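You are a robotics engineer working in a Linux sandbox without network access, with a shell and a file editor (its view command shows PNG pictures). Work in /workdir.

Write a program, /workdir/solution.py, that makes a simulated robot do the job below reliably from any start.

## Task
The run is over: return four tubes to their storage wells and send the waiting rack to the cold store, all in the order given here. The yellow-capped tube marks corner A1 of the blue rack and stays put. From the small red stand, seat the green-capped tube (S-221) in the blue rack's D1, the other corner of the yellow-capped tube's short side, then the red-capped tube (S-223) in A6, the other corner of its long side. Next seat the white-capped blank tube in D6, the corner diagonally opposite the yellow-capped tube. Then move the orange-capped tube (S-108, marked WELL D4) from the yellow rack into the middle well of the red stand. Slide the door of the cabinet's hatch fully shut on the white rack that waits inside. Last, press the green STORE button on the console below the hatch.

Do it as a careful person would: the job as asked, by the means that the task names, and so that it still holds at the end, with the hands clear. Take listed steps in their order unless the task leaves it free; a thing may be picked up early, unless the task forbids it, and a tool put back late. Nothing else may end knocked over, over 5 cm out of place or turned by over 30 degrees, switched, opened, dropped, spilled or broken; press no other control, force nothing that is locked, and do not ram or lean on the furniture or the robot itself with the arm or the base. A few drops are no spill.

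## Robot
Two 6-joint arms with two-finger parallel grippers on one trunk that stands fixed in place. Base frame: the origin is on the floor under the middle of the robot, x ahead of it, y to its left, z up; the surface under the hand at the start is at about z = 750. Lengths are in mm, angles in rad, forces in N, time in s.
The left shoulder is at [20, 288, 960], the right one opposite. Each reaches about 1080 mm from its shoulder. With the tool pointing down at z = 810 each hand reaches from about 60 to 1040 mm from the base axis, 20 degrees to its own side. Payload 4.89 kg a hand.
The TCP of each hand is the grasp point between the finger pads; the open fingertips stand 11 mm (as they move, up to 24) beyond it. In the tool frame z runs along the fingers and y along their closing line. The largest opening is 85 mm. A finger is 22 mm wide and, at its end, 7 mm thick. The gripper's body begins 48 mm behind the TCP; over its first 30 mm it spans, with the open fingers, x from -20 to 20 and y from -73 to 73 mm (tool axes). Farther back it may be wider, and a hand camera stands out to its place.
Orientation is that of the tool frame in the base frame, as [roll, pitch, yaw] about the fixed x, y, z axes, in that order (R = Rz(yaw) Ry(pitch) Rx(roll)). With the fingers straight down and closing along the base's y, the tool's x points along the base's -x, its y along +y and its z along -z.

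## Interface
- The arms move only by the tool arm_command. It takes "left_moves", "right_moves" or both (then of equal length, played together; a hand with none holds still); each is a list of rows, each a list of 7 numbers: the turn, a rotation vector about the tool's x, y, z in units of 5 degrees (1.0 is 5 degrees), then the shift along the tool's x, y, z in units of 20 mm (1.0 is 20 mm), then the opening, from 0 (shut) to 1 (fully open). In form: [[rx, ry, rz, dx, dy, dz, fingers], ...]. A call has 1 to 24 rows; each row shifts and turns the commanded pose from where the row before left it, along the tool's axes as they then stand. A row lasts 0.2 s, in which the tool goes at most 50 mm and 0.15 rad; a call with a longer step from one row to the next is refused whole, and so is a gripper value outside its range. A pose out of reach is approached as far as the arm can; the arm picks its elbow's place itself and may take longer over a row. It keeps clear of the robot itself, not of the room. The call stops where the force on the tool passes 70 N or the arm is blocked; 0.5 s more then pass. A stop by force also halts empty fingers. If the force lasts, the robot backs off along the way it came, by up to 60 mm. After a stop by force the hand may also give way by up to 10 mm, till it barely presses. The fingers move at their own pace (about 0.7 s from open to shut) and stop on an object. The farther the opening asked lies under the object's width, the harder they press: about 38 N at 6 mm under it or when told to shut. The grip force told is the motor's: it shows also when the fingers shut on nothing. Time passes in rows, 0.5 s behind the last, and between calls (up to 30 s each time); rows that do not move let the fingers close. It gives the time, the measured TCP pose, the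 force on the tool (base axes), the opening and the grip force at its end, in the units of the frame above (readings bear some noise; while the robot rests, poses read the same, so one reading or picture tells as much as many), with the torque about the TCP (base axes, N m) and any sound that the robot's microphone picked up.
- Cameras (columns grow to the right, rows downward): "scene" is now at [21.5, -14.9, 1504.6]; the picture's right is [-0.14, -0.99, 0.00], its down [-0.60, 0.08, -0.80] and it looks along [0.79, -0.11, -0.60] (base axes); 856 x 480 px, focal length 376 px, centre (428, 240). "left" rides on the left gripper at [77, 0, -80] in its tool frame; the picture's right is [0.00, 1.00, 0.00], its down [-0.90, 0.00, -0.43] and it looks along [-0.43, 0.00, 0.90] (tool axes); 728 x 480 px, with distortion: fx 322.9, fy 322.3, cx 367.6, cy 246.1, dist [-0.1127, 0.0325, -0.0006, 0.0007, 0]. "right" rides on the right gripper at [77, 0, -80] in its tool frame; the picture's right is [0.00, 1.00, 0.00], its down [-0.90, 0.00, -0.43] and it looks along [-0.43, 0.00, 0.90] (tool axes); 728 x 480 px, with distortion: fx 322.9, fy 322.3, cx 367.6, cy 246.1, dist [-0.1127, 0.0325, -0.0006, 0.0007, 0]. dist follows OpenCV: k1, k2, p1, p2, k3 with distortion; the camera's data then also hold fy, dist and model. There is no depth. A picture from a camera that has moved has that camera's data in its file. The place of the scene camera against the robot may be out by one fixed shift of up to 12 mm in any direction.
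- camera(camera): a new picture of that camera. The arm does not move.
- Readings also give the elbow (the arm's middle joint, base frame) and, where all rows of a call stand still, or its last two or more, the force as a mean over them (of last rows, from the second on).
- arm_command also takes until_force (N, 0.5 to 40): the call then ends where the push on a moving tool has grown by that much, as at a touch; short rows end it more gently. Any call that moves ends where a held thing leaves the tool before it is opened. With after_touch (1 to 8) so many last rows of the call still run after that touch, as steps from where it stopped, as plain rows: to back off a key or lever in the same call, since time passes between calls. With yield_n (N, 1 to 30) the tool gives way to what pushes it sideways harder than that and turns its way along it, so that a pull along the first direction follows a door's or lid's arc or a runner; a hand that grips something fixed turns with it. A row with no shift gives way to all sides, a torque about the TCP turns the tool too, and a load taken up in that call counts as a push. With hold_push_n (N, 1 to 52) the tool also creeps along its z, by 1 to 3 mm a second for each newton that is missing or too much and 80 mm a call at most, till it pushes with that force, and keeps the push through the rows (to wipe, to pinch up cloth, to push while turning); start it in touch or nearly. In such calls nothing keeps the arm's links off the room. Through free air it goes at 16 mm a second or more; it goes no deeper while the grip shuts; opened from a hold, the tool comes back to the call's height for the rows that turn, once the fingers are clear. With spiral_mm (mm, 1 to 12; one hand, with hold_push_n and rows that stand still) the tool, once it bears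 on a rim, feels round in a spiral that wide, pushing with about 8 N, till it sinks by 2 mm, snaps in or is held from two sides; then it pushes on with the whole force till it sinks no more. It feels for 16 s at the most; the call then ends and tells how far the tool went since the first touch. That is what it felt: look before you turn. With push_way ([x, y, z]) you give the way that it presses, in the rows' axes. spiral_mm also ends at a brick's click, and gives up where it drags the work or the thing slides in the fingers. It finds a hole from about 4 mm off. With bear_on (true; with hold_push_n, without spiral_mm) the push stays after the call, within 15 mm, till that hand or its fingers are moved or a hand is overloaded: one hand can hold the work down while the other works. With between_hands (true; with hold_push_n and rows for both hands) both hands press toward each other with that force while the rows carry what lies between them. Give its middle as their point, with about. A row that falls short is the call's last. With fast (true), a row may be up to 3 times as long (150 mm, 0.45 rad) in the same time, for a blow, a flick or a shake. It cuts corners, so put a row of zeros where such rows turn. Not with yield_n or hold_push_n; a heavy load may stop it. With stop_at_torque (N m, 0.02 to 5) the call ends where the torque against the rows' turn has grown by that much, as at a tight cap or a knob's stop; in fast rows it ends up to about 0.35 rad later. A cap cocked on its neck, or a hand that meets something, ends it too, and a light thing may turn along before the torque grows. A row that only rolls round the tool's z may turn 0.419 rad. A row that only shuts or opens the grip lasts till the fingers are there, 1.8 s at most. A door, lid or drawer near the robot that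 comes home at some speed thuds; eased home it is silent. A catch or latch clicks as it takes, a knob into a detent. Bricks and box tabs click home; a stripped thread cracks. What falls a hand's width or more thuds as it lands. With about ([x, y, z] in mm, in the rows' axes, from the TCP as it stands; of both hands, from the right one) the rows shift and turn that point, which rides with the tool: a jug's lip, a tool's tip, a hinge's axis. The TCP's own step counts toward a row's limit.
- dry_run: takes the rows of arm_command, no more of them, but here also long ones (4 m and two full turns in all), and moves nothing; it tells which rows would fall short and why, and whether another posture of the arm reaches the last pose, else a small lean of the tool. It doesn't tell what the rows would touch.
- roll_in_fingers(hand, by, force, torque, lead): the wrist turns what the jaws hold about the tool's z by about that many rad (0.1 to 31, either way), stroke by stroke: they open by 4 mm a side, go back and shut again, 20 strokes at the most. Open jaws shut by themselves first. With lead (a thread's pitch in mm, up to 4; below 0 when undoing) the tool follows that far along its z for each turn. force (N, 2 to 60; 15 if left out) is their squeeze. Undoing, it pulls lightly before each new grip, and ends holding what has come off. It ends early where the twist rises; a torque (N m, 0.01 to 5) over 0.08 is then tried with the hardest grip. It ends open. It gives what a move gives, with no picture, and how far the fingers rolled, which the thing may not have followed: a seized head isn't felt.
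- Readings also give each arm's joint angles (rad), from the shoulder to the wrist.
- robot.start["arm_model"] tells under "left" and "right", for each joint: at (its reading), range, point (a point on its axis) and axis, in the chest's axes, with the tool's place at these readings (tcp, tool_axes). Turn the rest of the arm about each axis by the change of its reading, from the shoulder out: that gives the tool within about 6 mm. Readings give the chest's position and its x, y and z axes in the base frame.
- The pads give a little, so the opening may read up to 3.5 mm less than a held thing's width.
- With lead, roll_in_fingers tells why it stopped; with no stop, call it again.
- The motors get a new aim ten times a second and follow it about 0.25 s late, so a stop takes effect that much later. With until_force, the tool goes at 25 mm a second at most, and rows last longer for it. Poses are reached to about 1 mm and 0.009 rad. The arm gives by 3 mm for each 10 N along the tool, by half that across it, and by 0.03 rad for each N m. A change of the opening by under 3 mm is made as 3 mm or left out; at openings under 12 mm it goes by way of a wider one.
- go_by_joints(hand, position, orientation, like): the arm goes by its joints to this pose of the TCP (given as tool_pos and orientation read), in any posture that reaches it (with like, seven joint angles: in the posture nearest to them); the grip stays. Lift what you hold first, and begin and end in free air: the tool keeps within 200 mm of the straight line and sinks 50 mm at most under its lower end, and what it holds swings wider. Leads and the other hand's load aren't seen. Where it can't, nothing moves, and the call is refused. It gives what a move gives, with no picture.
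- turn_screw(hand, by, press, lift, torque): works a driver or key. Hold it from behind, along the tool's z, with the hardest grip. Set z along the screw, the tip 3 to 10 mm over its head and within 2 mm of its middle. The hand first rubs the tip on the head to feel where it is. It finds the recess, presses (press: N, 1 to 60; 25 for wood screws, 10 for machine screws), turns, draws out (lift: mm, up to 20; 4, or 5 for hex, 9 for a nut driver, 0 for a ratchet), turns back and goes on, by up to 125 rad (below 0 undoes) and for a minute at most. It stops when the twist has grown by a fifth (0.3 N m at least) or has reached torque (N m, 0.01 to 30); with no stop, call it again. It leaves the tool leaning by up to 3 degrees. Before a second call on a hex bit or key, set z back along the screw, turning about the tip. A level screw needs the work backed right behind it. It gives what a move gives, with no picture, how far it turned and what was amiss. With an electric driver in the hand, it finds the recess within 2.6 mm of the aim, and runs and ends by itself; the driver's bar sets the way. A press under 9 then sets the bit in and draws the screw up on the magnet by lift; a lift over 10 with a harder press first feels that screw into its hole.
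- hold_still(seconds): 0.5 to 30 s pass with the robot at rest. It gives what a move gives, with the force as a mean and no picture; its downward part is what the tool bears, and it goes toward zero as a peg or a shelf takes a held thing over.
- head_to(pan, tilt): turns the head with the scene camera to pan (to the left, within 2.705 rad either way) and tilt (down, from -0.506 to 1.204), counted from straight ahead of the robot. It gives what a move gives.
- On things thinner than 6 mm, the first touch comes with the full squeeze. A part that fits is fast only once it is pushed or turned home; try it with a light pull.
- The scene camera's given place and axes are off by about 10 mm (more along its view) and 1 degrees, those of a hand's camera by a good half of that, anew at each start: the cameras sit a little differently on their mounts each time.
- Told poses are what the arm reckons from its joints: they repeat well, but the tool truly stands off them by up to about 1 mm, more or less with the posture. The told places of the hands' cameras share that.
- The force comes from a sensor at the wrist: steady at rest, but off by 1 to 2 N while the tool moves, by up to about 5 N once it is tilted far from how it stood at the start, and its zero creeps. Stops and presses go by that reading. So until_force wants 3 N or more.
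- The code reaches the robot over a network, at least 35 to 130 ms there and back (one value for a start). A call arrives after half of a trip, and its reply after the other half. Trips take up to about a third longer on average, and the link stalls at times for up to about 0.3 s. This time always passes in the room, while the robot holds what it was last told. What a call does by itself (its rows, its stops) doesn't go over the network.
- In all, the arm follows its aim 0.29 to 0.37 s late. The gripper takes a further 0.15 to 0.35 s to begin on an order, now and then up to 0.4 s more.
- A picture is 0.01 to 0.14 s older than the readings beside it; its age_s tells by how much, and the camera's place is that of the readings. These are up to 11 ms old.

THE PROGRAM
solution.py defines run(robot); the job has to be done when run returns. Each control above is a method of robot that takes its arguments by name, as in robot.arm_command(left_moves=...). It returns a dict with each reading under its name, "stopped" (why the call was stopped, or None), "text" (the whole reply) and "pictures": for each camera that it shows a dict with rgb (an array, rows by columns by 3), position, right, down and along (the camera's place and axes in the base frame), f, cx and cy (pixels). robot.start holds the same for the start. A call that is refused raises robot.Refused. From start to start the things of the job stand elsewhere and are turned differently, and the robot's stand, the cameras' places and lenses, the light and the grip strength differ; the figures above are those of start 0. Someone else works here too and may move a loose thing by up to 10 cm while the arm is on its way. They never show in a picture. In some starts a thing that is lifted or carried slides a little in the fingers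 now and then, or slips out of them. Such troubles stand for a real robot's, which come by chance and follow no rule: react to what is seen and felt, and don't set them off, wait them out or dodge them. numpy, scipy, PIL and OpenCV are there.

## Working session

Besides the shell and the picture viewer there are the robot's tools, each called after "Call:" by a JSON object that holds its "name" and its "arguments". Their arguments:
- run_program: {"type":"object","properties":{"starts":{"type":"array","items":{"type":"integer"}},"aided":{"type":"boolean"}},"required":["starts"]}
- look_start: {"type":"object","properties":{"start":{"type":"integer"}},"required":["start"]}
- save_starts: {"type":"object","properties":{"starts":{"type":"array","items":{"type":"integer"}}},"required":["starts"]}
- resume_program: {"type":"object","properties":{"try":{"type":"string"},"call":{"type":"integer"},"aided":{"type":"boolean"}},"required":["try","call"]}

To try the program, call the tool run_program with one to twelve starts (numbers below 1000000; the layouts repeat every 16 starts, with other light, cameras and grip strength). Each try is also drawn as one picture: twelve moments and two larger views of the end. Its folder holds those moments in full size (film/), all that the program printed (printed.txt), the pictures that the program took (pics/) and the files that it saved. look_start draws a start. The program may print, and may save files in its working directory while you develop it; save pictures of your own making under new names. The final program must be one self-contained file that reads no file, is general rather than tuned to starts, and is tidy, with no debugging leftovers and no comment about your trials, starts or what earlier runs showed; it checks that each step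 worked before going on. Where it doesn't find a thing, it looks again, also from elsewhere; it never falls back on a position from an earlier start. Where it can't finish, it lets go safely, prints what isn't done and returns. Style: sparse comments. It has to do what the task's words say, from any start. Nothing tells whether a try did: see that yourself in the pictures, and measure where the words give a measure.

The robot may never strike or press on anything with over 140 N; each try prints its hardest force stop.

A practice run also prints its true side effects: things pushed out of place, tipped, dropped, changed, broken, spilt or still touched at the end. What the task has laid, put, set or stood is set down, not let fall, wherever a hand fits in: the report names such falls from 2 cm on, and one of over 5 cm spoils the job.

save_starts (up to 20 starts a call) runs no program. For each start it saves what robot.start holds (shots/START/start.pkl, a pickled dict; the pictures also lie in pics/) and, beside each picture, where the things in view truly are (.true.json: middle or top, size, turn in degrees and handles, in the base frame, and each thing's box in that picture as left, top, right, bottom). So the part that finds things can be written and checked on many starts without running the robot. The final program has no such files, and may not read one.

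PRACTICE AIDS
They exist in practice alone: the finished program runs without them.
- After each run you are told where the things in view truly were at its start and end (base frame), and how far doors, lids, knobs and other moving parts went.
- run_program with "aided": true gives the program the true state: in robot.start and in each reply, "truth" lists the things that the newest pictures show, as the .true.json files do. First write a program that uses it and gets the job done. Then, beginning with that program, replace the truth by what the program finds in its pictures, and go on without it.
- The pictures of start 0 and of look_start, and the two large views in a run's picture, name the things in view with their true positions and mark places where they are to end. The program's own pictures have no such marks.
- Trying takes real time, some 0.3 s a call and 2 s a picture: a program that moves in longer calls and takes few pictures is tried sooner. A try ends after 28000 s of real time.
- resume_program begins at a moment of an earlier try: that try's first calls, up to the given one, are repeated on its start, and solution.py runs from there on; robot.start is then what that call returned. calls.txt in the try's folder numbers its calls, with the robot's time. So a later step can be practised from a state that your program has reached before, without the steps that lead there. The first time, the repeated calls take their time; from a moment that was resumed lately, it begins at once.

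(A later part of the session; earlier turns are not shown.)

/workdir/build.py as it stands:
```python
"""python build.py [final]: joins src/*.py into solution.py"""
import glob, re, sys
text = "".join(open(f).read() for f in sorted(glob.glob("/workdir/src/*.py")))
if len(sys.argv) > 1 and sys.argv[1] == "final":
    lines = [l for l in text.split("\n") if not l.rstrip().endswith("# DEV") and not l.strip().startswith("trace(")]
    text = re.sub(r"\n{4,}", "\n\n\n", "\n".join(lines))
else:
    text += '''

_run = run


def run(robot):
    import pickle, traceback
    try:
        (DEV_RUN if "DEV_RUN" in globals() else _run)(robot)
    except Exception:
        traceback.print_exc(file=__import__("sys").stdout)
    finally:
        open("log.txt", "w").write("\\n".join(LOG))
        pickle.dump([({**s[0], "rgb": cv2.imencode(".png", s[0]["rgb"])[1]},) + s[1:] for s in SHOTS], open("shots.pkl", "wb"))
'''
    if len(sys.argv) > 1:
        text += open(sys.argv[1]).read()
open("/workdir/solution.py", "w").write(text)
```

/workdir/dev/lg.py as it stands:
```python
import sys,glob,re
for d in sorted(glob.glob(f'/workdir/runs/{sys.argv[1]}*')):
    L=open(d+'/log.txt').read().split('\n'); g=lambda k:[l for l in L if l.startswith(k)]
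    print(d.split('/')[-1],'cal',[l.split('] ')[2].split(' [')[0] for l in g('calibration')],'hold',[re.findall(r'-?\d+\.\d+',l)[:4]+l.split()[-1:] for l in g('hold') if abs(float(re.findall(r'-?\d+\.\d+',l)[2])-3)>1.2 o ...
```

Call:
{"name": "run_program", "arguments": {"starts": [999991,123456,314159,271830,65544,40007,5555,700012]}}

```text
start 999991: the program ran to its end; ended at 187 s after 138 calls; force stops 0; side effects: none; picture: runs/011_start999991/film.png
truly, at the start (base frame, mm): sample tube middle [470.0, -82.0, 775.0], turned -90.0 degrees; blue rack well d-one top [603.0, -264.0, 753.0], turned -176.0 degrees; sample tube middle [470.0, -138.0, 775.0], turned -90.0 degrees; blue rack well a-six top [517.0, -324.0, 753.0], turned -176.0 degrees; blank tube middle [470.0, -110.0, 775.0], turned -90.0 degrees; blue rack well d-six top [513.0, -270.0, 753.0], turned -176.0 degrees; sample tube middle [583.0, -125.0, 775.0], turned -90.0 degrees; small tube stand centre well top [470.0, -110.0, 753.0], turned -90.0 degrees; hatch sliding door middle [1067.0, -321.0, 1283.0], slid to 142.0 (shut 0.0, open 232.0); store button middle [818.0, 35.0, 799.0], slid to -0.0 (shut 0.0, open 3.0); expired sample tube middle [607.0, -318.0, 775.0], turned -164.0 degrees; clear guard door middle [650.0, 311.0, 1416.0], turned to 0.0 degrees (shut 0.0, open 60.0)
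truly, at the end (base frame, mm): blue rack well d-one top [603.0, -264.0, 753.0], turned -176.0 degrees; sample tube middle [517.0, -324.0, 775.0], turned -90.0 degrees; blue rack well a-six top [517.0, -324.0, 753.0], turned -176.0 degrees; blue rack well d-six top [513.0, -270.0, 753.0], turned -176.0 degrees; sample tube middle [470.0, -110.0, 775.0], turned -90.0 degrees; small tube stand centre well top [470.0, -110.0, 753.0], turned -90.0 degrees; hatch sliding door middle [1067.0, -179.0, 1283.0], slid to -0.0 (shut 0.0, open 232.0); store button middle [818.0, 35.0, 799.0], slid to -0.0 (shut 0.0, open 3.0); expired sample tube middle [607.0, -318.0, 775.0], turned -164.0 degrees; emergency stop knob middle [855.0, 108.0, 819.0], slid to 0.0 (shut 0.0, open 6.0); fetch button middle [818.0, -5.0, 799.0], slid to -0.0 (shut 0.0, open 3.0); vortexer cup middle [705.0, 25.0, 824.0], slid to -0.0 (shut 0.0, open 3.0); cell main switch middle [855.0, -62.0, 801.0], turned to 90.0 degrees (shut 0.0, open 90.0); vortexer mode dial middle [632.0, 42.0, 817.0], turned to 0.0 degrees (shut 0.0, open 90.0); tube rack middle [610.0, -170.0, 763.0], turned -90.0 degrees; scan button middle [805.0, -282.0, 797.0], slid to -0.0 (shut 0.0, open 3.0)
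truly, parts that move: hatch sliding door slides from 0 (shut) to 232 (open) mm: 142 at the start, -0 to 142.5 on the way, -0 at the end; store button slides from 0 (shut) to 3 (open) mm: -0 at the start, -0 to 2.7 on the way, -0 at the end; clear guard door turns from 0 (shut) to 60 (open) degrees: 0 at the start, 0 to 0 on the way, 0 at the end; warmer temperature dial turns from 0 (shut) to 180 (open) degrees: 0 at the start, 0 to 0 on the way, 0 at the end; warmer start button slides from 0 (shut) to 3 (open) mm: -0 at the start, -0 to -0 on the way, -0 at the end; vortexer mode dial turns from 0 (shut) to 90 (open) degrees: 0 at the start, 0 to 0 on the way, 0 at the end; vortexer cup slides from 0 (shut) to 3 (open) mm: -0 at the start, -0 to -0 on the way, -0 at the end; transfer carriage slides from 0 (shut) to 330 (open) mm: 0 at the start, 0 to 0 on the way, 0 at the end
All steps are done.

start 123456: the program ran to its end; ended at 197 s after 136 calls; force stops 0; side effects: none; picture: runs/011_start123456/film.png
truly, at the start (base frame, mm): sample tube middle [470.0, 218.0, 775.0], turned -90.0 degrees; blue rack well d-one top [541.0, -85.0, 753.0], turned 38.0 degrees; sample tube middle [470.0, 162.0, 775.0], turned -90.0 degrees; blue rack well a-six top [579.0, 13.0, 753.0], turned 38.0 degrees; blank tube middle [470.0, 190.0, 775.0], turned -90.0 degrees; blue rack well d-six top [612.0, -30.0, 753.0], turned 38.0 degrees; sample tube middle [583.0, 175.0, 775.0], turned -90.0 degrees; small tube stand centre well top [470.0, 190.0, 753.0], turned -90.0 degrees; hatch sliding door middle [1067.0, -21.0, 1283.0], slid to 142.0 (shut 0.0, open 232.0); store button middle [818.0, 335.0, 799.0], slid to -0.0 (shut 0.0, open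 3.0); expired sample tube middle [508.0, -42.0, 775.0], turned 50.0 degrees; clear guard door middle [650.0, 611.0, 1416.0], turned to 0.0 degrees (shut 0.0, open 60.0)
truly, at the end (base frame, mm): sample tube middle [542.0, -85.0, 775.0], turned -90.0 degrees; blue rack well d-one top [541.0, -85.0, 753.0], turned 38.0 degrees; sample tube middle [579.0, 14.0, 775.0], turned -90.0 degrees; blue rack well a-six top [579.0, 13.0, 753.0], turned 38.0 degrees; blank tube middle [612.0, -30.0, 775.0], turned -90.0 degrees; blue rack well d-six top [612.0, -30.0, 753.0], turned 38.0 degrees; sample tube middle [471.0, 190.0, 775.0], turned -90.0 degrees; small tube stand centre well top [470.0, 190.0, 753.0], turned -90.0 degrees; hatch sliding door middle [1067.0, 121.0, 1283.0], slid to -0.0 (shut 0.0, open 232.0); store button middle [818.0, 335.0, 799.0], slid to -0.0 (shut 0.0, open 3.0); expired sample tube middle [508.0, -42.0, 775.0], turned 50.0 degrees; emergency stop knob middle [855.0, 408.0, 819.0], slid to 0.0 (shut 0.0, open 6.0); fetch button middle [818.0, 295.0, 799.0], slid to -0.0 (shut 0.0, open 3.0); vortexer cup middle [705.0, 325.0, 824.0], slid to -0.0 (shut 0.0, open 3.0); cell main switch middle [855.0, 238.0, 801.0], turned to 90.0 degrees (shut 0.0, open 90.0); vortexer mode dial middle [632.0, 342.0, 817.0], turned to 0.0 degrees (shut 0.0, open 90.0)
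truly, parts that move: hatch sliding door slides from 0 (shut) to 232 (open) mm: 142 at the start, -0 to 143.2 on the way, -0 at the end; store button slides from 0 (shut) to 3 (open) mm: -0 at the start, -0 to 2.6 on the way, -0 at the end; clear guard door turns from 0 (shut) to 60 (open) degrees: 0 at the start, 0 to 0 on the way, 0 at the end; warmer temperature dial turns from 0 (shut) to 180 (open) degrees: 0 at the start, 0 to 0 on the way, 0 at the end; warmer start button slides from 0 (shut) to 3 (open) mm: -0 at the start, -0 to -0 on the way, -0 at the end; vortexer mode dial turns from 0 (shut) to 90 (open) degrees: 0 at the start, 0 to 0 on the way, 0 at the end; vortexer cup slides from 0 (shut) to 3 (open) mm: -0 at the start, -0 to -0 on the way, -0 at the end; scan button slides from 0 (shut) to 3 (open) mm: -0 at the start, -0 to -0 on the way, -0 at the end
All steps are done.

start 314159: the program ran to its end; ended at 192 s after 134 calls; force stops 0; side effects: none; picture: runs/011_start314159/film.png
truly, at the start (base frame, mm): sample tube middle [470.0, 218.0, 775.0], turned -90.0 degrees; blue rack well d-one top [574.0, 7.0, 753.0], turned -171.0 degrees; sample tube middle [470.0, 162.0, 775.0], turned -90.0 degrees; blue rack well a-six top [494.0, -61.0, 753.0], turned -171.0 degrees; blank tube middle [470.0, 190.0, 775.0], turned -90.0 degrees; blue rack well d-six top [485.0, -8.0, 753.0], turned -171.0 degrees; sample tube middle [583.0, 175.0, 775.0], turned -90.0 degrees; small tube stand centre well top [470.0, 190.0, 753.0], turned -90.0 degrees; hatch sliding door middle [1067.0, -21.0, 1283.0], slid to 142.0 (shut 0.0, open 232.0); store button middle [818.0, 335.0, 799.0], slid to -0.0 (shut 0.0, open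 3.0); expired sample tube middle [583.0, -46.0, 775.0], turned -159.0 degrees
truly, at the end (base frame, mm): sample tube middle [574.0, 7.0, 775.0], turned -90.0 degrees; blue rack well d-one top [574.0, 7.0, 753.0], turned -171.0 degrees; sample tube middle [494.0, -62.0, 775.0], turned -90.0 degrees; blue rack well a-six top [494.0, -61.0, 753.0], turned -171.0 degrees; blank tube middle [485.0, -8.0, 775.0], turned -90.0 degrees; blue rack well d-six top [485.0, -8.0, 753.0], turned -171.0 degrees; sample tube middle [472.0, 191.0, 775.0], turned -90.0 degrees; small tube stand centre well top [472.0, 190.0, 753.0], turned -90.0 degrees; hatch sliding door middle [1067.0, 121.0, 1283.0], slid to -0.0 (shut 0.0, open 232.0); store button middle [818.0, 335.0, 799.0], slid to -0.0 (shut 0.0, open 3.0); expired sample tube middle [583.0, -46.0, 775.0], turned -159.0 degrees; emergency stop knob middle [855.0, 408.0, 819.0], slid to 0.0 (shut 0.0, open 6.0); fetch button middle [818.0, 295.0, 799.0], slid to -0.0 (shut 0.0, open 3.0); vortexer cup middle [705.0, 325.0, 824.0], slid to -0.0 (shut 0.0, open 3.0); cell main switch middle [855.0, 238.0, 801.0], turned to 90.0 degrees (shut 0.0, open 90.0); vortexer mode dial middle [632.0, 342.0, 817.0], turned to 0.0 degrees (shut 0.0, open 90.0)
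truly, parts that move: hatch sliding door slides from 0 (shut) to 232 (open) mm: 142 at the start, -0 to 142 on the way, -0 at the end; store button slides from 0 (shut) to 3 (open) mm: -0 at the start, -0 to 2.4 on the way, -0 at the end; warmer temperature dial turns from 0 (shut) to 180 (open) degrees: 0 at the start, 0 to 0 on the way, 0 at the end; warmer start button slides from 0 (shut) to 3 (open) mm: -0 at the start, -0 to -0 on the way, -0 at the end; vortexer mode dial turns from 0 (shut) to 90 (open) degrees: 0 at the start, 0 to 0 on the way, 0 at the end; vortexer cup slides from 0 (shut) to 3 (open) mm: -0 at the start, -0 to -0 on the way, -0 at the end; scan button slides from 0 (shut) to 3 (open) mm: -0 at the start, -0 to -0 on the way, -0 at the end; transfer carriage slides from 0 (shut) to 330 (open) mm: 0 at the start, 0 to 0 on the way, 0 at the end
All steps are done.

start 271830: the program ran to its end; ended at 192 s after 138 calls; force stops 0; side effects: none; picture: runs/011_start271830/film.png
truly, at the start (base frame, mm): sample tube middle [470.0, 218.0, 775.0], turned -90.0 degrees; blue rack well d-one top [567.0, -86.0, 753.0], turned 72.0 degrees; sample tube middle [470.0, 162.0, 775.0], turned -90.0 degrees; blue rack well a-six top [543.0, 16.0, 753.0], turned 72.0 degrees; blank tube middle [470.0, 190.0, 775.0], turned -90.0 degrees; blue rack well d-six top [594.0, 0.0, 753.0], turned 72.0 degrees; small tube stand centre well top [470.0, 190.0, 753.0], turned -90.0 degrees; hatch sliding door middle [1067.0, -21.0, 1283.0], slid to 142.0 (shut 0.0, open 232.0); store button middle [818.0, 335.0, 799.0], slid to -0.0 (shut 0.0, open 3.0); expired sample tube middle [516.0, -70.0, 775.0], turned 84.0 degrees
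truly, at the end (base frame, mm): sample tube middle [567.0, -87.0, 775.0], turned -90.0 degrees; blue rack well d-one top [567.0, -86.0, 753.0], turned 72.0 degrees; sample tube middle [543.0, 16.0, 775.0], turned -91.0 degrees; blue rack well a-six top [543.0, 16.0, 753.0], turned 72.0 degrees; blank tube middle [594.0, 0.0, 775.0], turned -91.0 degrees; blue rack well d-six top [594.0, 0.0, 753.0], turned 72.0 degrees; sample tube middle [470.0, 190.0, 775.0], turned -90.0 degrees; small tube stand centre well top [470.0, 190.0, 753.0], turned -90.0 degrees; hatch sliding door middle [1067.0, 121.0, 1283.0], slid to -0.0 (shut 0.0, open 232.0); store button middle [818.0, 335.0, 799.0], slid to -0.0 (shut 0.0, open 3.0); emergency stop knob middle [855.0, 408.0, 819.0], slid to 0.0 (shut 0.0, open 6.0); fetch button middle [818.0, 295.0, 799.0], slid to -0.0 (shut 0.0, open 3.0); vortexer cup middle [705.0, 325.0, 824.0], slid to -0.0 (shut 0.0, open 3.0); cell main switch middle [855.0, 238.0, 801.0], turned to 90.0 degrees (shut 0.0, open 90.0); vortexer mode dial middle [632.0, 342.0, 817.0], turned to 0.0 degrees (shut 0.0, open 90.0); tube rack middle [610.0, 130.0, 763.0], turned -90.0 degrees
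truly, parts that move: hatch sliding door slides from 0 (shut) to 232 (open) mm: 142 at the start, -0 to 142 on the way, -0 at the end; store button slides from 0 (shut) to 3 (open) mm: -0 at the start, -0 to 2.5 on the way, -0 at the end; warmer temperature dial turns from 0 (shut) to 180 (open) degrees: 0 at the start, 0 to 0 on the way, 0 at the end; warmer start button slides from 0 (shut) to 3 (open) mm: -0 at the start, -0 to -0 on the way, -0 at the end; vortexer mode dial turns from 0 (shut) to 90 (open) degrees: 0 at the start, 0 to 0 on the way, 0 at the end; vortexer cup slides from 0 (shut) to 3 (open) mm: -0 at the start, -0 to -0 on the way, -0 at the end; scan button slides from 0 (shut) to 3 (open) mm: -0 at the start, -0 to -0 on the way, -0 at the end; transfer carriage slides from 0 (shut) to 330 (open) mm: 0 at the start, 0 to 0 on the way, 0 at the end
All steps are done.

start 65544: the program ran to its end; ended at 190 s after 134 calls; force stops 0; side effects: none; picture: runs/011_start65544/film.png
truly, at the start (base frame, mm): sample tube middle [470.0, 218.0, 775.0], turned -90.0 degrees; blue rack well d-one top [492.0, -19.0, 753.0], turned -12.0 degrees; sample tube middle [470.0, 162.0, 775.0], turned -90.0 degrees; blue rack well a-six top [592.0, 15.0, 753.0], turned -12.0 degrees; blank tube middle [470.0, 190.0, 775.0], turned -90.0 degrees; blue rack well d-six top [580.0, -38.0, 753.0], turned -12.0 degrees; sample tube middle [583.0, 175.0, 775.0], turned -90.0 degrees; small tube stand centre well top [470.0, 190.0, 753.0], turned -90.0 degrees; hatch sliding door middle [1067.0, -21.0, 1283.0], slid to 142.0 (shut 0.0, open 232.0); store button middle [818.0, 335.0, 799.0], slid to -0.0 (shut 0.0, open 3.0);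 expired sample tube middle [504.0, 34.0, 775.0], turned 0.0 degrees
truly, at the end (base frame, mm): sample tube middle [492.0, -19.0, 775.0], turned -90.0 degrees; blue rack well d-one top [492.0, -19.0, 753.0], turned -12.0 degrees; sample tube middle [591.0, 14.0, 775.0], turned -90.0 degrees; blue rack well a-six top [592.0, 15.0, 753.0], turned -12.0 degrees; blank tube middle [580.0, -38.0, 775.0], turned -90.0 degrees; blue rack well d-six top [580.0, -38.0, 753.0], turned -12.0 degrees; sample tube middle [470.0, 190.0, 775.0], turned -90.0 degrees; small tube stand centre well top [470.0, 190.0, 753.0], turned -90.0 degrees; hatch sliding door middle [1067.0, 121.0, 1283.0], slid to -0.0 (shut 0.0, open 232.0); store button middle [818.0, 335.0, 799.0], slid to -0.0 (shut 0.0, open 3.0); expired sample tube middle [504.0, 34.0, 775.0], turned 0.0 degrees; emergency stop knob middle [855.0, 408.0, 819.0], slid to 0.0 (shut 0.0, open 6.0); fetch button middle [818.0, 295.0, 799.0], slid to -0.0 (shut 0.0, open 3.0); vortexer cup middle [705.0, 325.0, 824.0], slid to -0.0 (shut 0.0, open 3.0); cell main switch middle [855.0, 238.0, 801.0], turned to 90.0 degrees (shut 0.0, open 90.0); vortexer mode dial middle [632.0, 342.0, 817.0], turned to 0.0 degrees (shut 0.0, open 90.0)
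truly, parts that move: hatch sliding door slides from 0 (shut) to 232 (open) mm: 142 at the start, -0 to 142.2 on the way, -0 at the end; store button slides from 0 (shut) to 3 (open) mm: -0 at the start, -0 to 2.6 on the way, -0 at the end; warmer temperature dial turns from 0 (shut) to 180 (open) degrees: 0 at the start, 0 to 0 on the way, 0 at the end; vortexer mode dial turns from 0 (shut) to 90 (open) degrees: 0 at the start, 0 to 0 on the way, 0 at the end; vortexer cup slides from 0 (shut) to 3 (open) mm: -0 at the start, -0 to -0 on the way, -0 at the end; scan button slides from 0 (shut) to 3 (open) mm: -0 at the start, -0 to -0 on the way, -0 at the end; transfer carriage slides from 0 (shut) to 330 (open) mm: 0 at the start, 0 to 0 on the way, 0 at the end; cell main switch turns from 0 (shut) to 90 (open) degrees: 90 at the start, 90 to 90 on the way, 90 at the end
All steps are done.

start 40007: the program ran to its end; ended at 182 s after 134 calls; force stops 0; side effects: none; picture: runs/011_start40007/film.png
truly, at the start (base frame, mm): blue rack well d-one top [603.0, -264.0, 753.0], turned -176.0 degrees; blue rack well a-six top [517.0, -324.0, 753.0], turned -176.0 degrees; blue rack well d-six top [513.0, -271.0, 753.0], turned -176.0 degrees; small tube stand centre well top [470.0, -110.0, 753.0], turned -90.0 degrees; hatch sliding door middle [1067.0, -321.0, 1283.0], slid to 142.0 (shut 0.0, open 232.0); store button middle [818.0, 35.0, 799.0], slid to -0.0 (shut 0.0, open 3.0); expired sample tube middle [607.0, -318.0, 775.0], turned -164.0 degrees; clear guard door middle [650.0, 311.0, 1416.0], turned to 0.0 degrees (shut 0.0, open 60.0)
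truly, at the end (base frame, mm): blue rack well d-one top [603.0, -264.0, 753.0], turned -176.0 degrees; blue rack well a-six top [517.0, -324.0, 753.0], turned -176.0 degrees; blue rack well d-six top [513.0, -271.0, 753.0], turned -176.0 degrees; small tube stand centre well top [470.0, -110.0, 753.0], turned -90.0 degrees; hatch sliding door middle [1067.0, -179.0, 1283.0], slid to -0.0 (shut 0.0, open 232.0); store button middle [818.0, 35.0, 799.0], slid to -0.0 (shut 0.0, open 3.0); expired sample tube middle [607.0, -318.0, 775.0], turned -164.0 degrees; emergency stop knob middle [855.0, 108.0, 819.0], slid to 0.0 (shut 0.0, open 6.0); fetch button middle [818.0, -5.0, 799.0], slid to -0.0 (shut 0.0, open 3.0); vortexer cup middle [705.0, 25.0, 824.0], slid to -0.0 (shut 0.0, open 3.0); cell main switch middle [855.0, -62.0, 801.0], turned to 90.0 degrees (shut 0.0, open 90.0); vortexer mode dial middle [632.0, 42.0, 817.0], turned to 0.0 degrees (shut 0.0, open 90.0); tube rack middle [610.0, -170.0, 763.0], turned -90.0 degrees; clear guard door middle [650.0, 311.0, 1416.0], turned to 0.0 degrees (shut 0.0, open 60.0); tube cap middle [602.0, -264.0, 797.0], turned -90.0 degrees; tube cap middle [470.0, -111.0, 797.0], turned -90.0 degrees
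truly, parts that move: hatch sliding door slides from 0 (shut) to 232 (open) mm: 142 at the start, -0 to 142 on the way, -0 at the end; store button slides from 0 (shut) to 3 (open) mm: -0 at the start, -0 to 2.6 on the way, -0 at the end; clear guard door turns from 0 (shut) to 60 (open) degrees: 0 at the start, 0 to 0 on the way, 0 at the end; warmer temperature dial turns from 0 (shut) to 180 (open) degrees: 0 at the start, 0 to 0 on the way, 0 at the end; warmer start button slides from 0 (shut) to 3 (open) mm: -0 at the start, -0 to -0 on the way, -0 at the end; scan button slides from 0 (shut) to 3 (open) mm: -0 at the start, -0 to -0 on the way, -0 at the end; vortexer mode dial turns from 0 (shut) to 90 (open) degrees: 0 at the start, 0 to 0 on the way, 0 at the end; vortexer cup slides from 0 (shut) to 3 (open) mm: -0 at the start, -0 to -0 on the way, -0 at the end
All steps are done.

start 5555: the program ran to its end; ended at 184 s after 134 calls; force stops 0; side effects: none; picture: runs/011_start5555/film.png
truly, at the start (base frame, mm): sample tube middle [470.0, 218.0, 775.0], turned -90.0 degrees; blue rack well d-one top [588.0, -8.0, 753.0], turned 166.0 degrees; sample tube middle [470.0, 162.0, 775.0], turned -90.0 degrees; blue rack well a-six top [488.0, -38.0, 753.0], turned 166.0 degrees; blank tube middle [470.0, 190.0, 775.0], turned -90.0 degrees; blue rack well d-six top [501.0, 14.0, 753.0], turned 166.0 degrees; sample tube middle [583.0, 175.0, 775.0], turned -90.0 degrees; small tube stand centre well top [470.0, 190.0, 753.0], turned -90.0 degrees; hatch sliding door middle [1067.0, -21.0, 1283.0], slid to 142.0 (shut 0.0, open 232.0); store button middle [818.0, 335.0, 799.0], slid to -0.0 (shut 0.0, open 3.0); expired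 sample tube middle [575.0, -60.0, 775.0], turned 178.0 degrees
truly, at the end (base frame, mm): sample tube middle [588.0, -8.0, 775.0], turned -91.0 degrees; blue rack well d-one top [588.0, -8.0, 753.0], turned 166.0 degrees; sample tube middle [488.0, -39.0, 775.0], turned -90.0 degrees; blue rack well a-six top [488.0, -38.0, 753.0], turned 166.0 degrees; blank tube middle [501.0, 14.0, 775.0], turned -90.0 degrees; blue rack well d-six top [501.0, 14.0, 753.0], turned 166.0 degrees; sample tube middle [471.0, 190.0, 775.0], turned -90.0 degrees; small tube stand centre well top [470.0, 190.0, 753.0], turned -90.0 degrees; hatch sliding door middle [1067.0, 121.0, 1283.0], slid to -0.0 (shut 0.0, open 232.0); store button middle [818.0, 335.0, 799.0], slid to -0.0 (shut 0.0, open 3.0); expired sample tube middle [575.0, -60.0, 775.0], turned 178.0 degrees; emergency stop knob middle [855.0, 408.0, 819.0], slid to 0.0 (shut 0.0, open 6.0); fetch button middle [818.0, 295.0, 799.0], slid to -0.0 (shut 0.0, open 3.0); vortexer cup middle [705.0, 325.0, 824.0], slid to -0.0 (shut 0.0, open 3.0); cell main switch middle [855.0, 238.0, 801.0], turned to 90.0 degrees (shut 0.0, open 90.0); vortexer mode dial middle [632.0, 342.0, 817.0], turned to 0.0 degrees (shut 0.0, open 90.0)
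truly, parts that move: hatch sliding door slides from 0 (shut) to 232 (open) mm: 142 at the start, -0 to 142 on the way, -0 at the end; store button slides from 0 (shut) to 3 (open) mm: -0 at the start, -0 to 2.6 on the way, -0 at the end; warmer temperature dial turns from 0 (shut) to 180 (open) degrees: 0 at the start, 0 to 0 on the way, 0 at the end; warmer start button slides from 0 (shut) to 3 (open) mm: -0 at the start, -0 to -0 on the way, -0 at the end; vortexer mode dial turns from 0 (shut) to 90 (open) degrees: 0 at the start, 0 to 0 on the way, 0 at the end; vortexer cup slides from 0 (shut) to 3 (open) mm: -0 at the start, -0 to -0 on the way, -0 at the end; scan button slides from 0 (shut) to 3 (open) mm: -0 at the start, -0 to -0 on the way, -0 at the end; transfer carriage slides from 0 (shut) to 330 (open) mm: 0 at the start, 0 to 0 on the way, 0 at the end
All steps are done.

start 700012: the program ran to its end; ended at 187 s after 138 calls; force stops 0; side effects: none; picture: runs/011_start700012/film.png
truly, at the start (base frame, mm): sample tube middle [470.0, 218.0, 775.0], turned -90.0 degrees; blue rack well d-one top [565.0, -73.0, 753.0], turned 87.0 degrees; sample tube middle [470.0, 162.0, 775.0], turned -90.0 degrees; blue rack well a-six top [517.0, 21.0, 753.0], turned 87.0 degrees; blank tube middle [470.0, 190.0, 775.0], turned -90.0 degrees; blue rack well d-six top [571.0, 17.0, 753.0], turned 87.0 degrees; small tube stand centre well top [470.0, 190.0, 753.0], turned -90.0 degrees; hatch sliding door middle [1067.0, -21.0, 1283.0], slid to 142.0 (shut 0.0, open 232.0); store button middle [818.0, 335.0, 799.0], slid to -0.0 (shut 0.0, open 3.0)
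truly, at the end (base frame, mm): sample tube middle [565.0, -72.0, 775.0], turned -90.0 degrees; blue rack well d-one top [565.0, -73.0, 753.0], turned 87.0 degrees; sample tube middle [517.0, 21.0, 775.0], turned -90.0 degrees; blue rack well a-six top [517.0, 21.0, 753.0], turned 87.0 degrees; blank tube middle [570.0, 18.0, 775.0], turned -90.0 degrees; blue rack well d-six top [571.0, 17.0, 753.0], turned 87.0 degrees; sample tube middle [470.0, 191.0, 775.0], turned -90.0 degrees; small tube stand centre well top [470.0, 190.0, 753.0], turned -90.0 degrees; hatch sliding door middle [1067.0, 121.0, 1283.0], slid to -0.0 (shut 0.0, open 232.0); store button middle [818.0, 335.0, 799.0], slid to -0.0 (shut 0.0, open 3.0); expired sample tube middle [511.0, -69.0, 775.0], turned 99.0 degrees; emergency stop knob middle [855.0, 408.0, 819.0], slid to 0.0 (shut 0.0, open 6.0); fetch button middle [818.0, 295.0, 799.0], slid to -0.0 (shut 0.0, open 3.0); vortexer cup middle [705.0, 325.0, 824.0], slid to -0.0 (shut 0.0, open 3.0); cell main switch middle [855.0, 238.0, 801.0], turned to 90.0 degrees (shut 0.0, open 90.0); vortexer mode dial middle [632.0, 342.0, 817.0], turned to 0.0 degrees (shut 0.0, open 90.0)
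truly, parts that move: hatch sliding door slides from 0 (shut) to 232 (open) mm: 142 at the start, -0 to 142.9 on the way, -0 at the end; store button slides from 0 (shut) to 3 (open) mm: -0 at the start, -0 to 3 on the way, -0 at the end; warmer temperature dial turns from 0 (shut) to 180 (open) degrees: 0 at the start, 0 to 0 on the way, 0 at the end; warmer start button slides from 0 (shut) to 3 (open) mm: -0 at the start, -0 to -0 on the way, -0 at the end; vortexer mode dial turns from 0 (shut) to 90 (open) degrees: 0 at the start, 0 to 0 on the way, 0 at the end; vortexer cup slides from 0 (shut) to 3 (open) mm: -0 at the start, -0 to -0 on the way, -0 at the end; scan button slides from 0 (shut) to 3 (open) mm: -0 at the start, -0 to -0 on the way, -0 at the end; transfer carriage slides from 0 (shut) to 330 (open) mm: 0 at the start, 0 to 0 on the way, 0 at the end
All steps are done.
```

```bash
cd /workdir; python dev/lg.py 011; grep -h '^door' runs/011*/log.txt; python build.py final && cp solution.py keep/v2_final.py && rm -rf keep/src_v2 && cp -r src keep/src_v2 && python build.py
```

```text
011_start123456 cal ['750.19 0.34'] hold [['0.29', '1.57', '1.28', '0.02', '1.0'], ['-0.2', '1.58', '1.76', '0.01', '1.0'], ['0.32', '1.41', '1.65', '0.0', '1.0']] seat ['3.83', '3.86', '3.77', '2.61'] plate ['0.88', '0.91'] ['shut? True -0.43 -6.0'] ['[815.92, 334.79, 802.19]'] []
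011_start271830 cal ['750.1 0.31'] hold [] seat ['2.94', '2.71', '3.17', '2.7'] plate ['0.92', '0.93'] ['shut? True -1.75 -5.0'] ['[817.13, 335.74, 802.1]'] []
011_start314159 cal ['749.75 0.34'] hold [] seat ['2.37', '2.93', '2.74', '3.33'] plate ['0.96', '0.93'] ['shut? True -2.73 -4.0'] ['[818.73, 335.2, 801.75]'] []
011_start40007 cal ['749.06 0.39'] hold [['0.16', '0.4', '1.41', '0.0', '1.0'], ['-0.26', '0.91', '1.33', '-0.0', '1.0']] seat ['3.13', '3.09', '3.91', '2.7'] plate ['0.94', '0.94'] ['shut? True -1.44 -5.0'] ['[817.53, 33.83, 801.06]'] []
011_start5555 cal ['750.23 0.34'] hold [['0.15', '1.12', '1.61', '0.0', '1.0']] seat ['3.66', '3.07', '3.36', '3.1'] plate ['0.94', '0.91'] ['shut? True -2.42 -4.0'] ['[817.19, 337.15, 802.23]'] []
011_start65544 cal ['751.17 0.36'] hold [] seat ['2.7', '2.82', '3.42', '2.76'] plate ['0.95', '0.92'] ['shut? True -2.15 -5.0'] ['[817.87, 335.78, 803.17]'] []
011_start700012 cal ['751.11 0.34'] hold [] seat ['4.1', '2.62', '3.27', '3.04'] plate ['0.93', '0.88'] ['shut? True -0.57 -6.0'] ['[818.11, 333.58, 803.11]'] []
011_start999991 cal ['749.4 0.42'] hold [['-0.55', '1.13', '1.37', '0.01', '1.0'], ['-0.03', '0.75', '1.23', '-0.0', '1.0']] seat ['3.58', '3.33', '3.9', '4.07'] plate ['0.93', '0.93'] ['shut? True -1.58 -5.0'] ['[818.04, 35.3, 801.4]'] []
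door [1063.01, 87.51, 1235.87] [-0.0, 1.0, 0.0] 0.0 139.0
door [1064.26, 90.97, 1237.4] [-0.03, 1.0, 0.0] 0.03 137.0
door [1065.64, 90.13, 1238.44] [-0.0, 1.0, 0.0] 0.0 139.0
door [1066.32, -211.6, 1236.86] [0.01, 1.0, 0.0] -0.01 140.0
door [1062.34, 90.22, 1236.8] [0.0, 1.0, 0.0] -0.0 139.0
door [1062.73, 90.31, 1241.07] [0.0, 1.0, 0.0] -0.0 138.0
door [1064.47, 87.82, 1238.89] [-0.0, 1.0, 0.0] 0.0 139.0
door [1065.09, -210.78, 1238.17] [-0.01, 1.0, 0.0] 0.01 138.0
```

```bash
cd /workdir && sed -n '/^# -* tubes/,/^    # -* cabinet/p' src/g_job.py | head -0; sed -n '/def rise/,/# -* cabinet/p' src/g_job.py
```

```text
    def rise(self):
        arm = self.arm
        if arm.hold is None:
            arm.grip(TUBE_OPENING)
        if arm.position[2] < self.bench + LOOK - 5:
            arm.go(self.above(arm.position, LOOK))

    def take(self, holder, well):
        arm = self.arm
        arm.go(self.above(holder.place(holder.wells[well]), HOVER), self.work_yaw(holder), 0.0, TUBE_OPENING)
        if not self.still_there(holder, arm.view()):
            raise Failed(f"the {holder.name} isn't where it was seen")
        mouth = holder.place(holder.wells[well])
        arm.go(self.above(mouth, CAP_TOP + FINGERTIP + 6))
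        arm.go(self.above(mouth, GRIP), step=4, until_force=5)
        arm.grip(0.0)
        if not 11 < arm.width < 15.5:
            raise Failed("the fingers did not close on a cap")
        arm.hold = PLAIN_HOLD
        self.rise()

    def line_up(self, holder, well):
        """Brings the held tube upright over a well, by pictures that show both."""
        arm = self.arm
        for clearance in (34.0, 13.0, 13.0, 13.0, 13.0):
            pitch = arm.hold[3] if abs(arm.hold[3]) > 0.05 else 0.0
            foot = holder.place(holder.wells[well]) + clearance * UP
            options = {} if clearance > 30 else {"until_force": 5}
            arm.go(foot - tool_axes(arm.yaw, pitch) @ tube_foot(arm.hold), pitch=pitch, **options)
            if clearance > 30:
                continue
            view = arm.view()
            arm.hold, quality = fit_hold(view, arm.position, arm.axes, arm.hold)
            trace("hold", arm.hold, quality)
            if not self.still_there(holder, view):
                raise Failed(f"the {holder.name} isn't where it was seen")
            miss = (holder.place(holder.wells[well]) - arm.to_base(tube_foot(arm.hold)))[:2]
            trace("miss", miss)
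            if np.linalg.norm(miss) < 4 and abs(arm.hold[3] - pitch) < 0.055:
                return
        raise Failed("the tube doesn't line up with the well")

    def seat(self, holder, well):
        arm = self.arm
        self.line_up(holder, well)
        start = holder.place(holder.wells[well]) + 6 * UP - arm.axes @ tube_foot(arm.hold)
        arm.go(start)
        if arm.move(start - 12 * UP, step=2, until_force=4):
            arm.move(start - (6 + holder.height) * UP, step=3, until_force=4)
        height = arm.to_base(tube_foot(arm.hold))[2] - self.bench
        trace("seated", height)
        if height > WELL_FLOOR + 7:
            raise Failed("the tube stopped short of the well's floor")
        arm.grip(TUBE_OPENING)
        self.rise()

    def transfer(self, colour, source, target, find_well):
        arm, places, trouble = self.arm, [source], None
        for _ in range(9):
            try:
                if arm.hold is None:
                    self.rise()
                    holder, well = self.find_tube(colour, places)
                    if holder is target and well == find_well():
                        return
                    self.take(holder, well)
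                places = [target, source]
                well = find_well()
                self.seat(target, well)
                if self.find_cap(target, colour) == well:
                    return
            except Failed as failure:
                trouble = failure
                print(f"{colour} tube: {failure}")
                trace("FAILED", failure)
                self.recover()
        raise Failed(trouble or "the tube isn't seen in its well")

    def recover(self):
        try:
            self.rise()
        except Failed:
            self.rise()

    def find_tube(self, colour, places):
        for looks in (1, 3):
            for holder in places:
                well = self.find_cap(holder, colour, looks)
                if well is not None:
                    return holder, well
        raise Failed("the tube isn't seen")

    # ------------------------------------------------------------ cabinet
```

```bash
cd /workdir && ls && wc -l src/*.py && cat build.py && cat src/a_head.py src/b_view.py
```

```text
build.py
dev
keep
pics
runs
shots
solution.py
src
start0
summ.py
v
   94 src/a_head.py
   91 src/b_view.py
  147 src/c_holder.py
   82 src/d_tube.py
  124 src/e_cabinet.py
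   99 src/f_arm.py
  351 src/g_job.py
  988 total
"""python build.py [final]: joins src/*.py into solution.py"""
import glob, re, sys
text = "".join(open(f).read() for f in sorted(glob.glob("/workdir/src/*.py")))
if len(sys.argv) > 1 and sys.argv[1] == "final":
    lines = [l for l in text.split("\n") if not l.rstrip().endswith("# DEV") and not l.strip().startswith("trace(")]
    text = re.sub(r"\n{4,}", "\n\n\n", "\n".join(lines))
else:
    text += '''

_run = run


def run(robot):
    import pickle, traceback
    try:
        (DEV_RUN if "DEV_RUN" in globals() else _run)(robot)
    except Exception:
        traceback.print_exc(file=__import__("sys").stdout)
    finally:
        open("log.txt", "w").write("\\n".join(LOG))
        pickle.dump([({**s[0], "rgb": cv2.imencode(".png", s[0]["rgb"])[1]},) + s[1:] for s in SHOTS], open("shots.pkl", "wb"))
'''
    if len(sys.argv) > 1:
        text += open(sys.argv[1]).read()
open("/workdir/solution.py", "w").write(text)
"""Returns four tubes to their wells, slides the hatch shut and presses STORE."""
import cv2
import numpy as np
from scipy.optimize import least_squares
from scipy.spatial.transform import Rotation

UP = np.array([0.0, 0.0, 1.0])

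# Sizes in mm.
BENCH = 750.0
FINGERTIP = 24.0
CAMERA = np.array([77.0, 0.0, -80.0])
TUBE_LENGTH = 49.0
TUBE_RADIUS = 6.0
CAP_RADIUS = 6.8
CAP_HEIGHT = 10.0
WELL_FLOOR = 3.0
WELL_RADIUS = 7.2
CAP_TOP = WELL_FLOOR + TUBE_LENGTH

# Hue range in degrees and saturation range.
HUES = {
    "red": (-18, 12, 0.42, 1),
    "orange": (13, 35, 0.42, 1),
    "yellow": (38, 68, 0.46, 1),
    "green": (95, 172, 0.28, 1),
    "blue": (192, 240, 0.38, 1),
    "beige": (25, 62, 0.09, 0.4),
    "white": (0, 360, 0, 0.2),
}
TINTS = {
    "red": (1.0, -0.5, -0.5),
    "orange": (1.0, 0.0, -1.0),
    "yellow": (0.5, 0.5, -1.0),
    "green": (-0.7, 1.0, -0.3),
    "blue": (-0.7, -0.3, 1.0),
}


class Failed(Exception):
    pass


def trace(*parts):  # DEV
    LOG.append(" ".join(str(np.round(np.asarray(p, float), 2).tolist()) if isinstance(p, (float, np.floating, np.ndarray)) else str(p) for p in parts))  # DEV


LOG = []  # DEV
SHOTS = []  # DEV


def unit(v):
    return np.asarray(v, float) / np.linalg.norm(v, axis=-1, keepdims=True)


def heading(angle):
    return np.array([np.cos(angle), np.sin(angle), 0.0])


def turn(rotvec):
    return Rotation.from_rotvec(rotvec).as_matrix()


def wrap(angle, period=2 * np.pi):
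    return (angle + period / 2) % period - period / 2


def has_colour(rgb, name):
    rgb = np.asarray(rgb, np.float32)
    hsv = cv2.cvtColor(rgb.reshape(-1, 1, 3), cv2.COLOR_RGB2HSV).reshape(rgb.shape)
    hue, saturation, value = np.moveaxis(hsv, -1, 0)
    low, high, least, most = HUES[name]
    return ((hue - low) % 360 <= high - low) & (least <= saturation) & (saturation <= most) & (value > (28 if most == 1 else 70))


def blobs(mask):
    """Connected parts of a mask as (rows, columns), the largest first."""
    count, labels, stats, _ = cv2.connectedComponentsWithStats(mask.astype(np.uint8))
    for k in 1 + np.argsort(-stats[1:count, cv2.CC_STAT_AREA])[:12]:
        yield np.nonzero(labels == k)


def disc(size):
    return cv2.getStructuringElement(cv2.MORPH_ELLIPSE, (size, size))


def opened(mask, size):
    return cv2.morphologyEx(mask.astype(np.uint8), cv2.MORPH_OPEN, disc(size)) > 0


def closed(mask, size):
    return cv2.morphologyEx(mask.astype(np.uint8), cv2.MORPH_CLOSE, disc(size)) > 0


# ---------------------------------------------------------------- pictures

class View:
    """A white-balanced picture with its camera; mount corrects the camera's given pose."""

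    def __init__(self, picture, mount=np.zeros(6)):
        rgb = picture["rgb"].astype(np.float32)
        pixels = rgb[::4, ::4].reshape(-1, 3)
        high, low = pixels.max(1), pixels.min(1)
        grey = pixels[(high > 60) & (high < 245) & (low > 0.62 * high)]
        cast = np.median(grey / grey.mean(1, keepdims=True), 0) if len(grey) > 50 else np.ones(3)
        self.rgb = cv2.GaussianBlur(rgb / cast.astype(np.float32), (0, 0), 0.7)
        self.focal = np.array([picture["f"], picture.get("fy", picture["f"])])
        self.centre = np.array([picture["cx"], picture["cy"]]) - 0.5
        self.dist = np.array(picture.get("dist", np.zeros(5)), float)
        self.given_position = np.array(picture["position"], float)
        self.given_axes = np.column_stack([picture[k] for k in ("right", "down", "along")])
        self.clear = np.ones(rgb.shape[:2], np.float32)
        self.set_mount(mount)

    def set_mount(self, mount):
        self.position = self.given_position + self.given_axes @ mount[:3]
        self.axes = self.given_axes @ turn(mount[3:])

    def project(self, points):
        q = (np.asarray(points, float) - self.position) @ self.axes
        depth = np.maximum(q[..., 2], 1e-3)
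        x, y = q[..., 0] / depth, q[..., 1] / depth
        r2 = x * x + y * y
        k1, k2, p1, p2, k3 = self.dist
        radial = 1 + r2 * (k1 + r2 * (k2 + r2 * k3))
        uv = np.stack([x * radial + 2 * p1 * x * y + p2 * (r2 + 2 * x * x),
                       y * radial + 2 * p2 * x * y + p1 * (r2 + 2 * y * y)], -1)
        return np.where((r2 < 4)[..., None], uv * self.focal + self.centre, -1e3)

    def rays(self, uv):
        """Camera-frame rays through pixels."""
        xy = ((np.asarray(uv, float) - self.centre) / self.focal).reshape(-1, 1, 2)
        xy = cv2.undistortPoints(xy, np.eye(3), self.dist).reshape(-1, 2)
        return np.column_stack([xy, np.ones(len(xy))])

    def meet(self, rays, point, normal=UP):
        """Where camera-frame rays meet a plane."""
        rays = rays @ self.axes.T
        return self.position + rays * ((point - self.position) @ normal / (rays @ normal))[:, None]

    def sample(self, points):
        """Colours at a 2-D array of points, and whether each is in plain sight."""
        uv = self.project(points).astype(np.float32)
        return (cv2.remap(self.rgb, uv, None, cv2.INTER_LINEAR),
                cv2.remap(self.clear, uv, None, cv2.INTER_LINEAR) > 0.99)

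    def hide_dark_fingers(self):
        dark = opened(self.rgb.max(2) < 0.45 * np.percentile(self.rgb.max(2), 75), 5)
        dark &= np.ptp(self.rgb, axis=2) < 14 + 0.2 * self.rgb.max(2)
        dark[:270] = False
        _, labels = cv2.connectedComponents(closed(dark, 9).astype(np.uint8))
        fingers = np.isin(labels, np.setdiff1d(labels[-3], [0]))
        self.clear[cv2.dilate(fingers.astype(np.uint8), disc(7)) > 0] = 0

    def hide(self, points):
        hull = cv2.convexHull(np.round(self.project(points)).astype(np.int32))
        cv2.fillConvexPoly(self.clear, hull, 0)


def plane_grid(origin, first, second, half, step):
    """Points of a plane; rows run along first, columns along second."""
    a, b = (np.arange(-int(h / step), int(h / step) + 1) * step for h in half)
    return origin + a[:, None, None] * first + b[None, :, None] * second


def level_grid(origin, half, step):
    return plane_grid(origin, heading(0), heading(np.pi / 2), (half, half), step)


def find_edges(view, points, normals, tint, reach):
    """Offsets along the normals where the tint (or, with None, any colour) falls most steeply."""
    steps = np.linspace(-reach - 0.8, reach + 0.8, 33)
    rgb, clear = view.sample(points[:, None] + steps[:, None] * normals[:, None])
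    if tint is None:
        tint = unit(rgb[:, :12].mean(1) - rgb[:, -12:].mean(1) + 1e-3)[:, None]
    level = cv2.GaussianBlur((rgb * tint).sum(2).astype(np.float32), (7, 1), 1.2)
    fall = level[:, :-6] - level[:, 6:]
    best = fall.argmax(1)
    inner = np.clip(best, 1, fall.shape[1] - 2)
    before, peak, after = (fall[np.arange(len(fall)), inner + k] for k in (-1, 0, 1))
    shift = 0.5 * (before - after) / np.minimum(before - 2 * peak + after, -1e-6)
    offsets = steps[inner + 3] + np.clip(shift, -1, 1) * (steps[1] - steps[0])
    return offsets, np.where(best == inner, peak, 0.0), clear.all(1)
```

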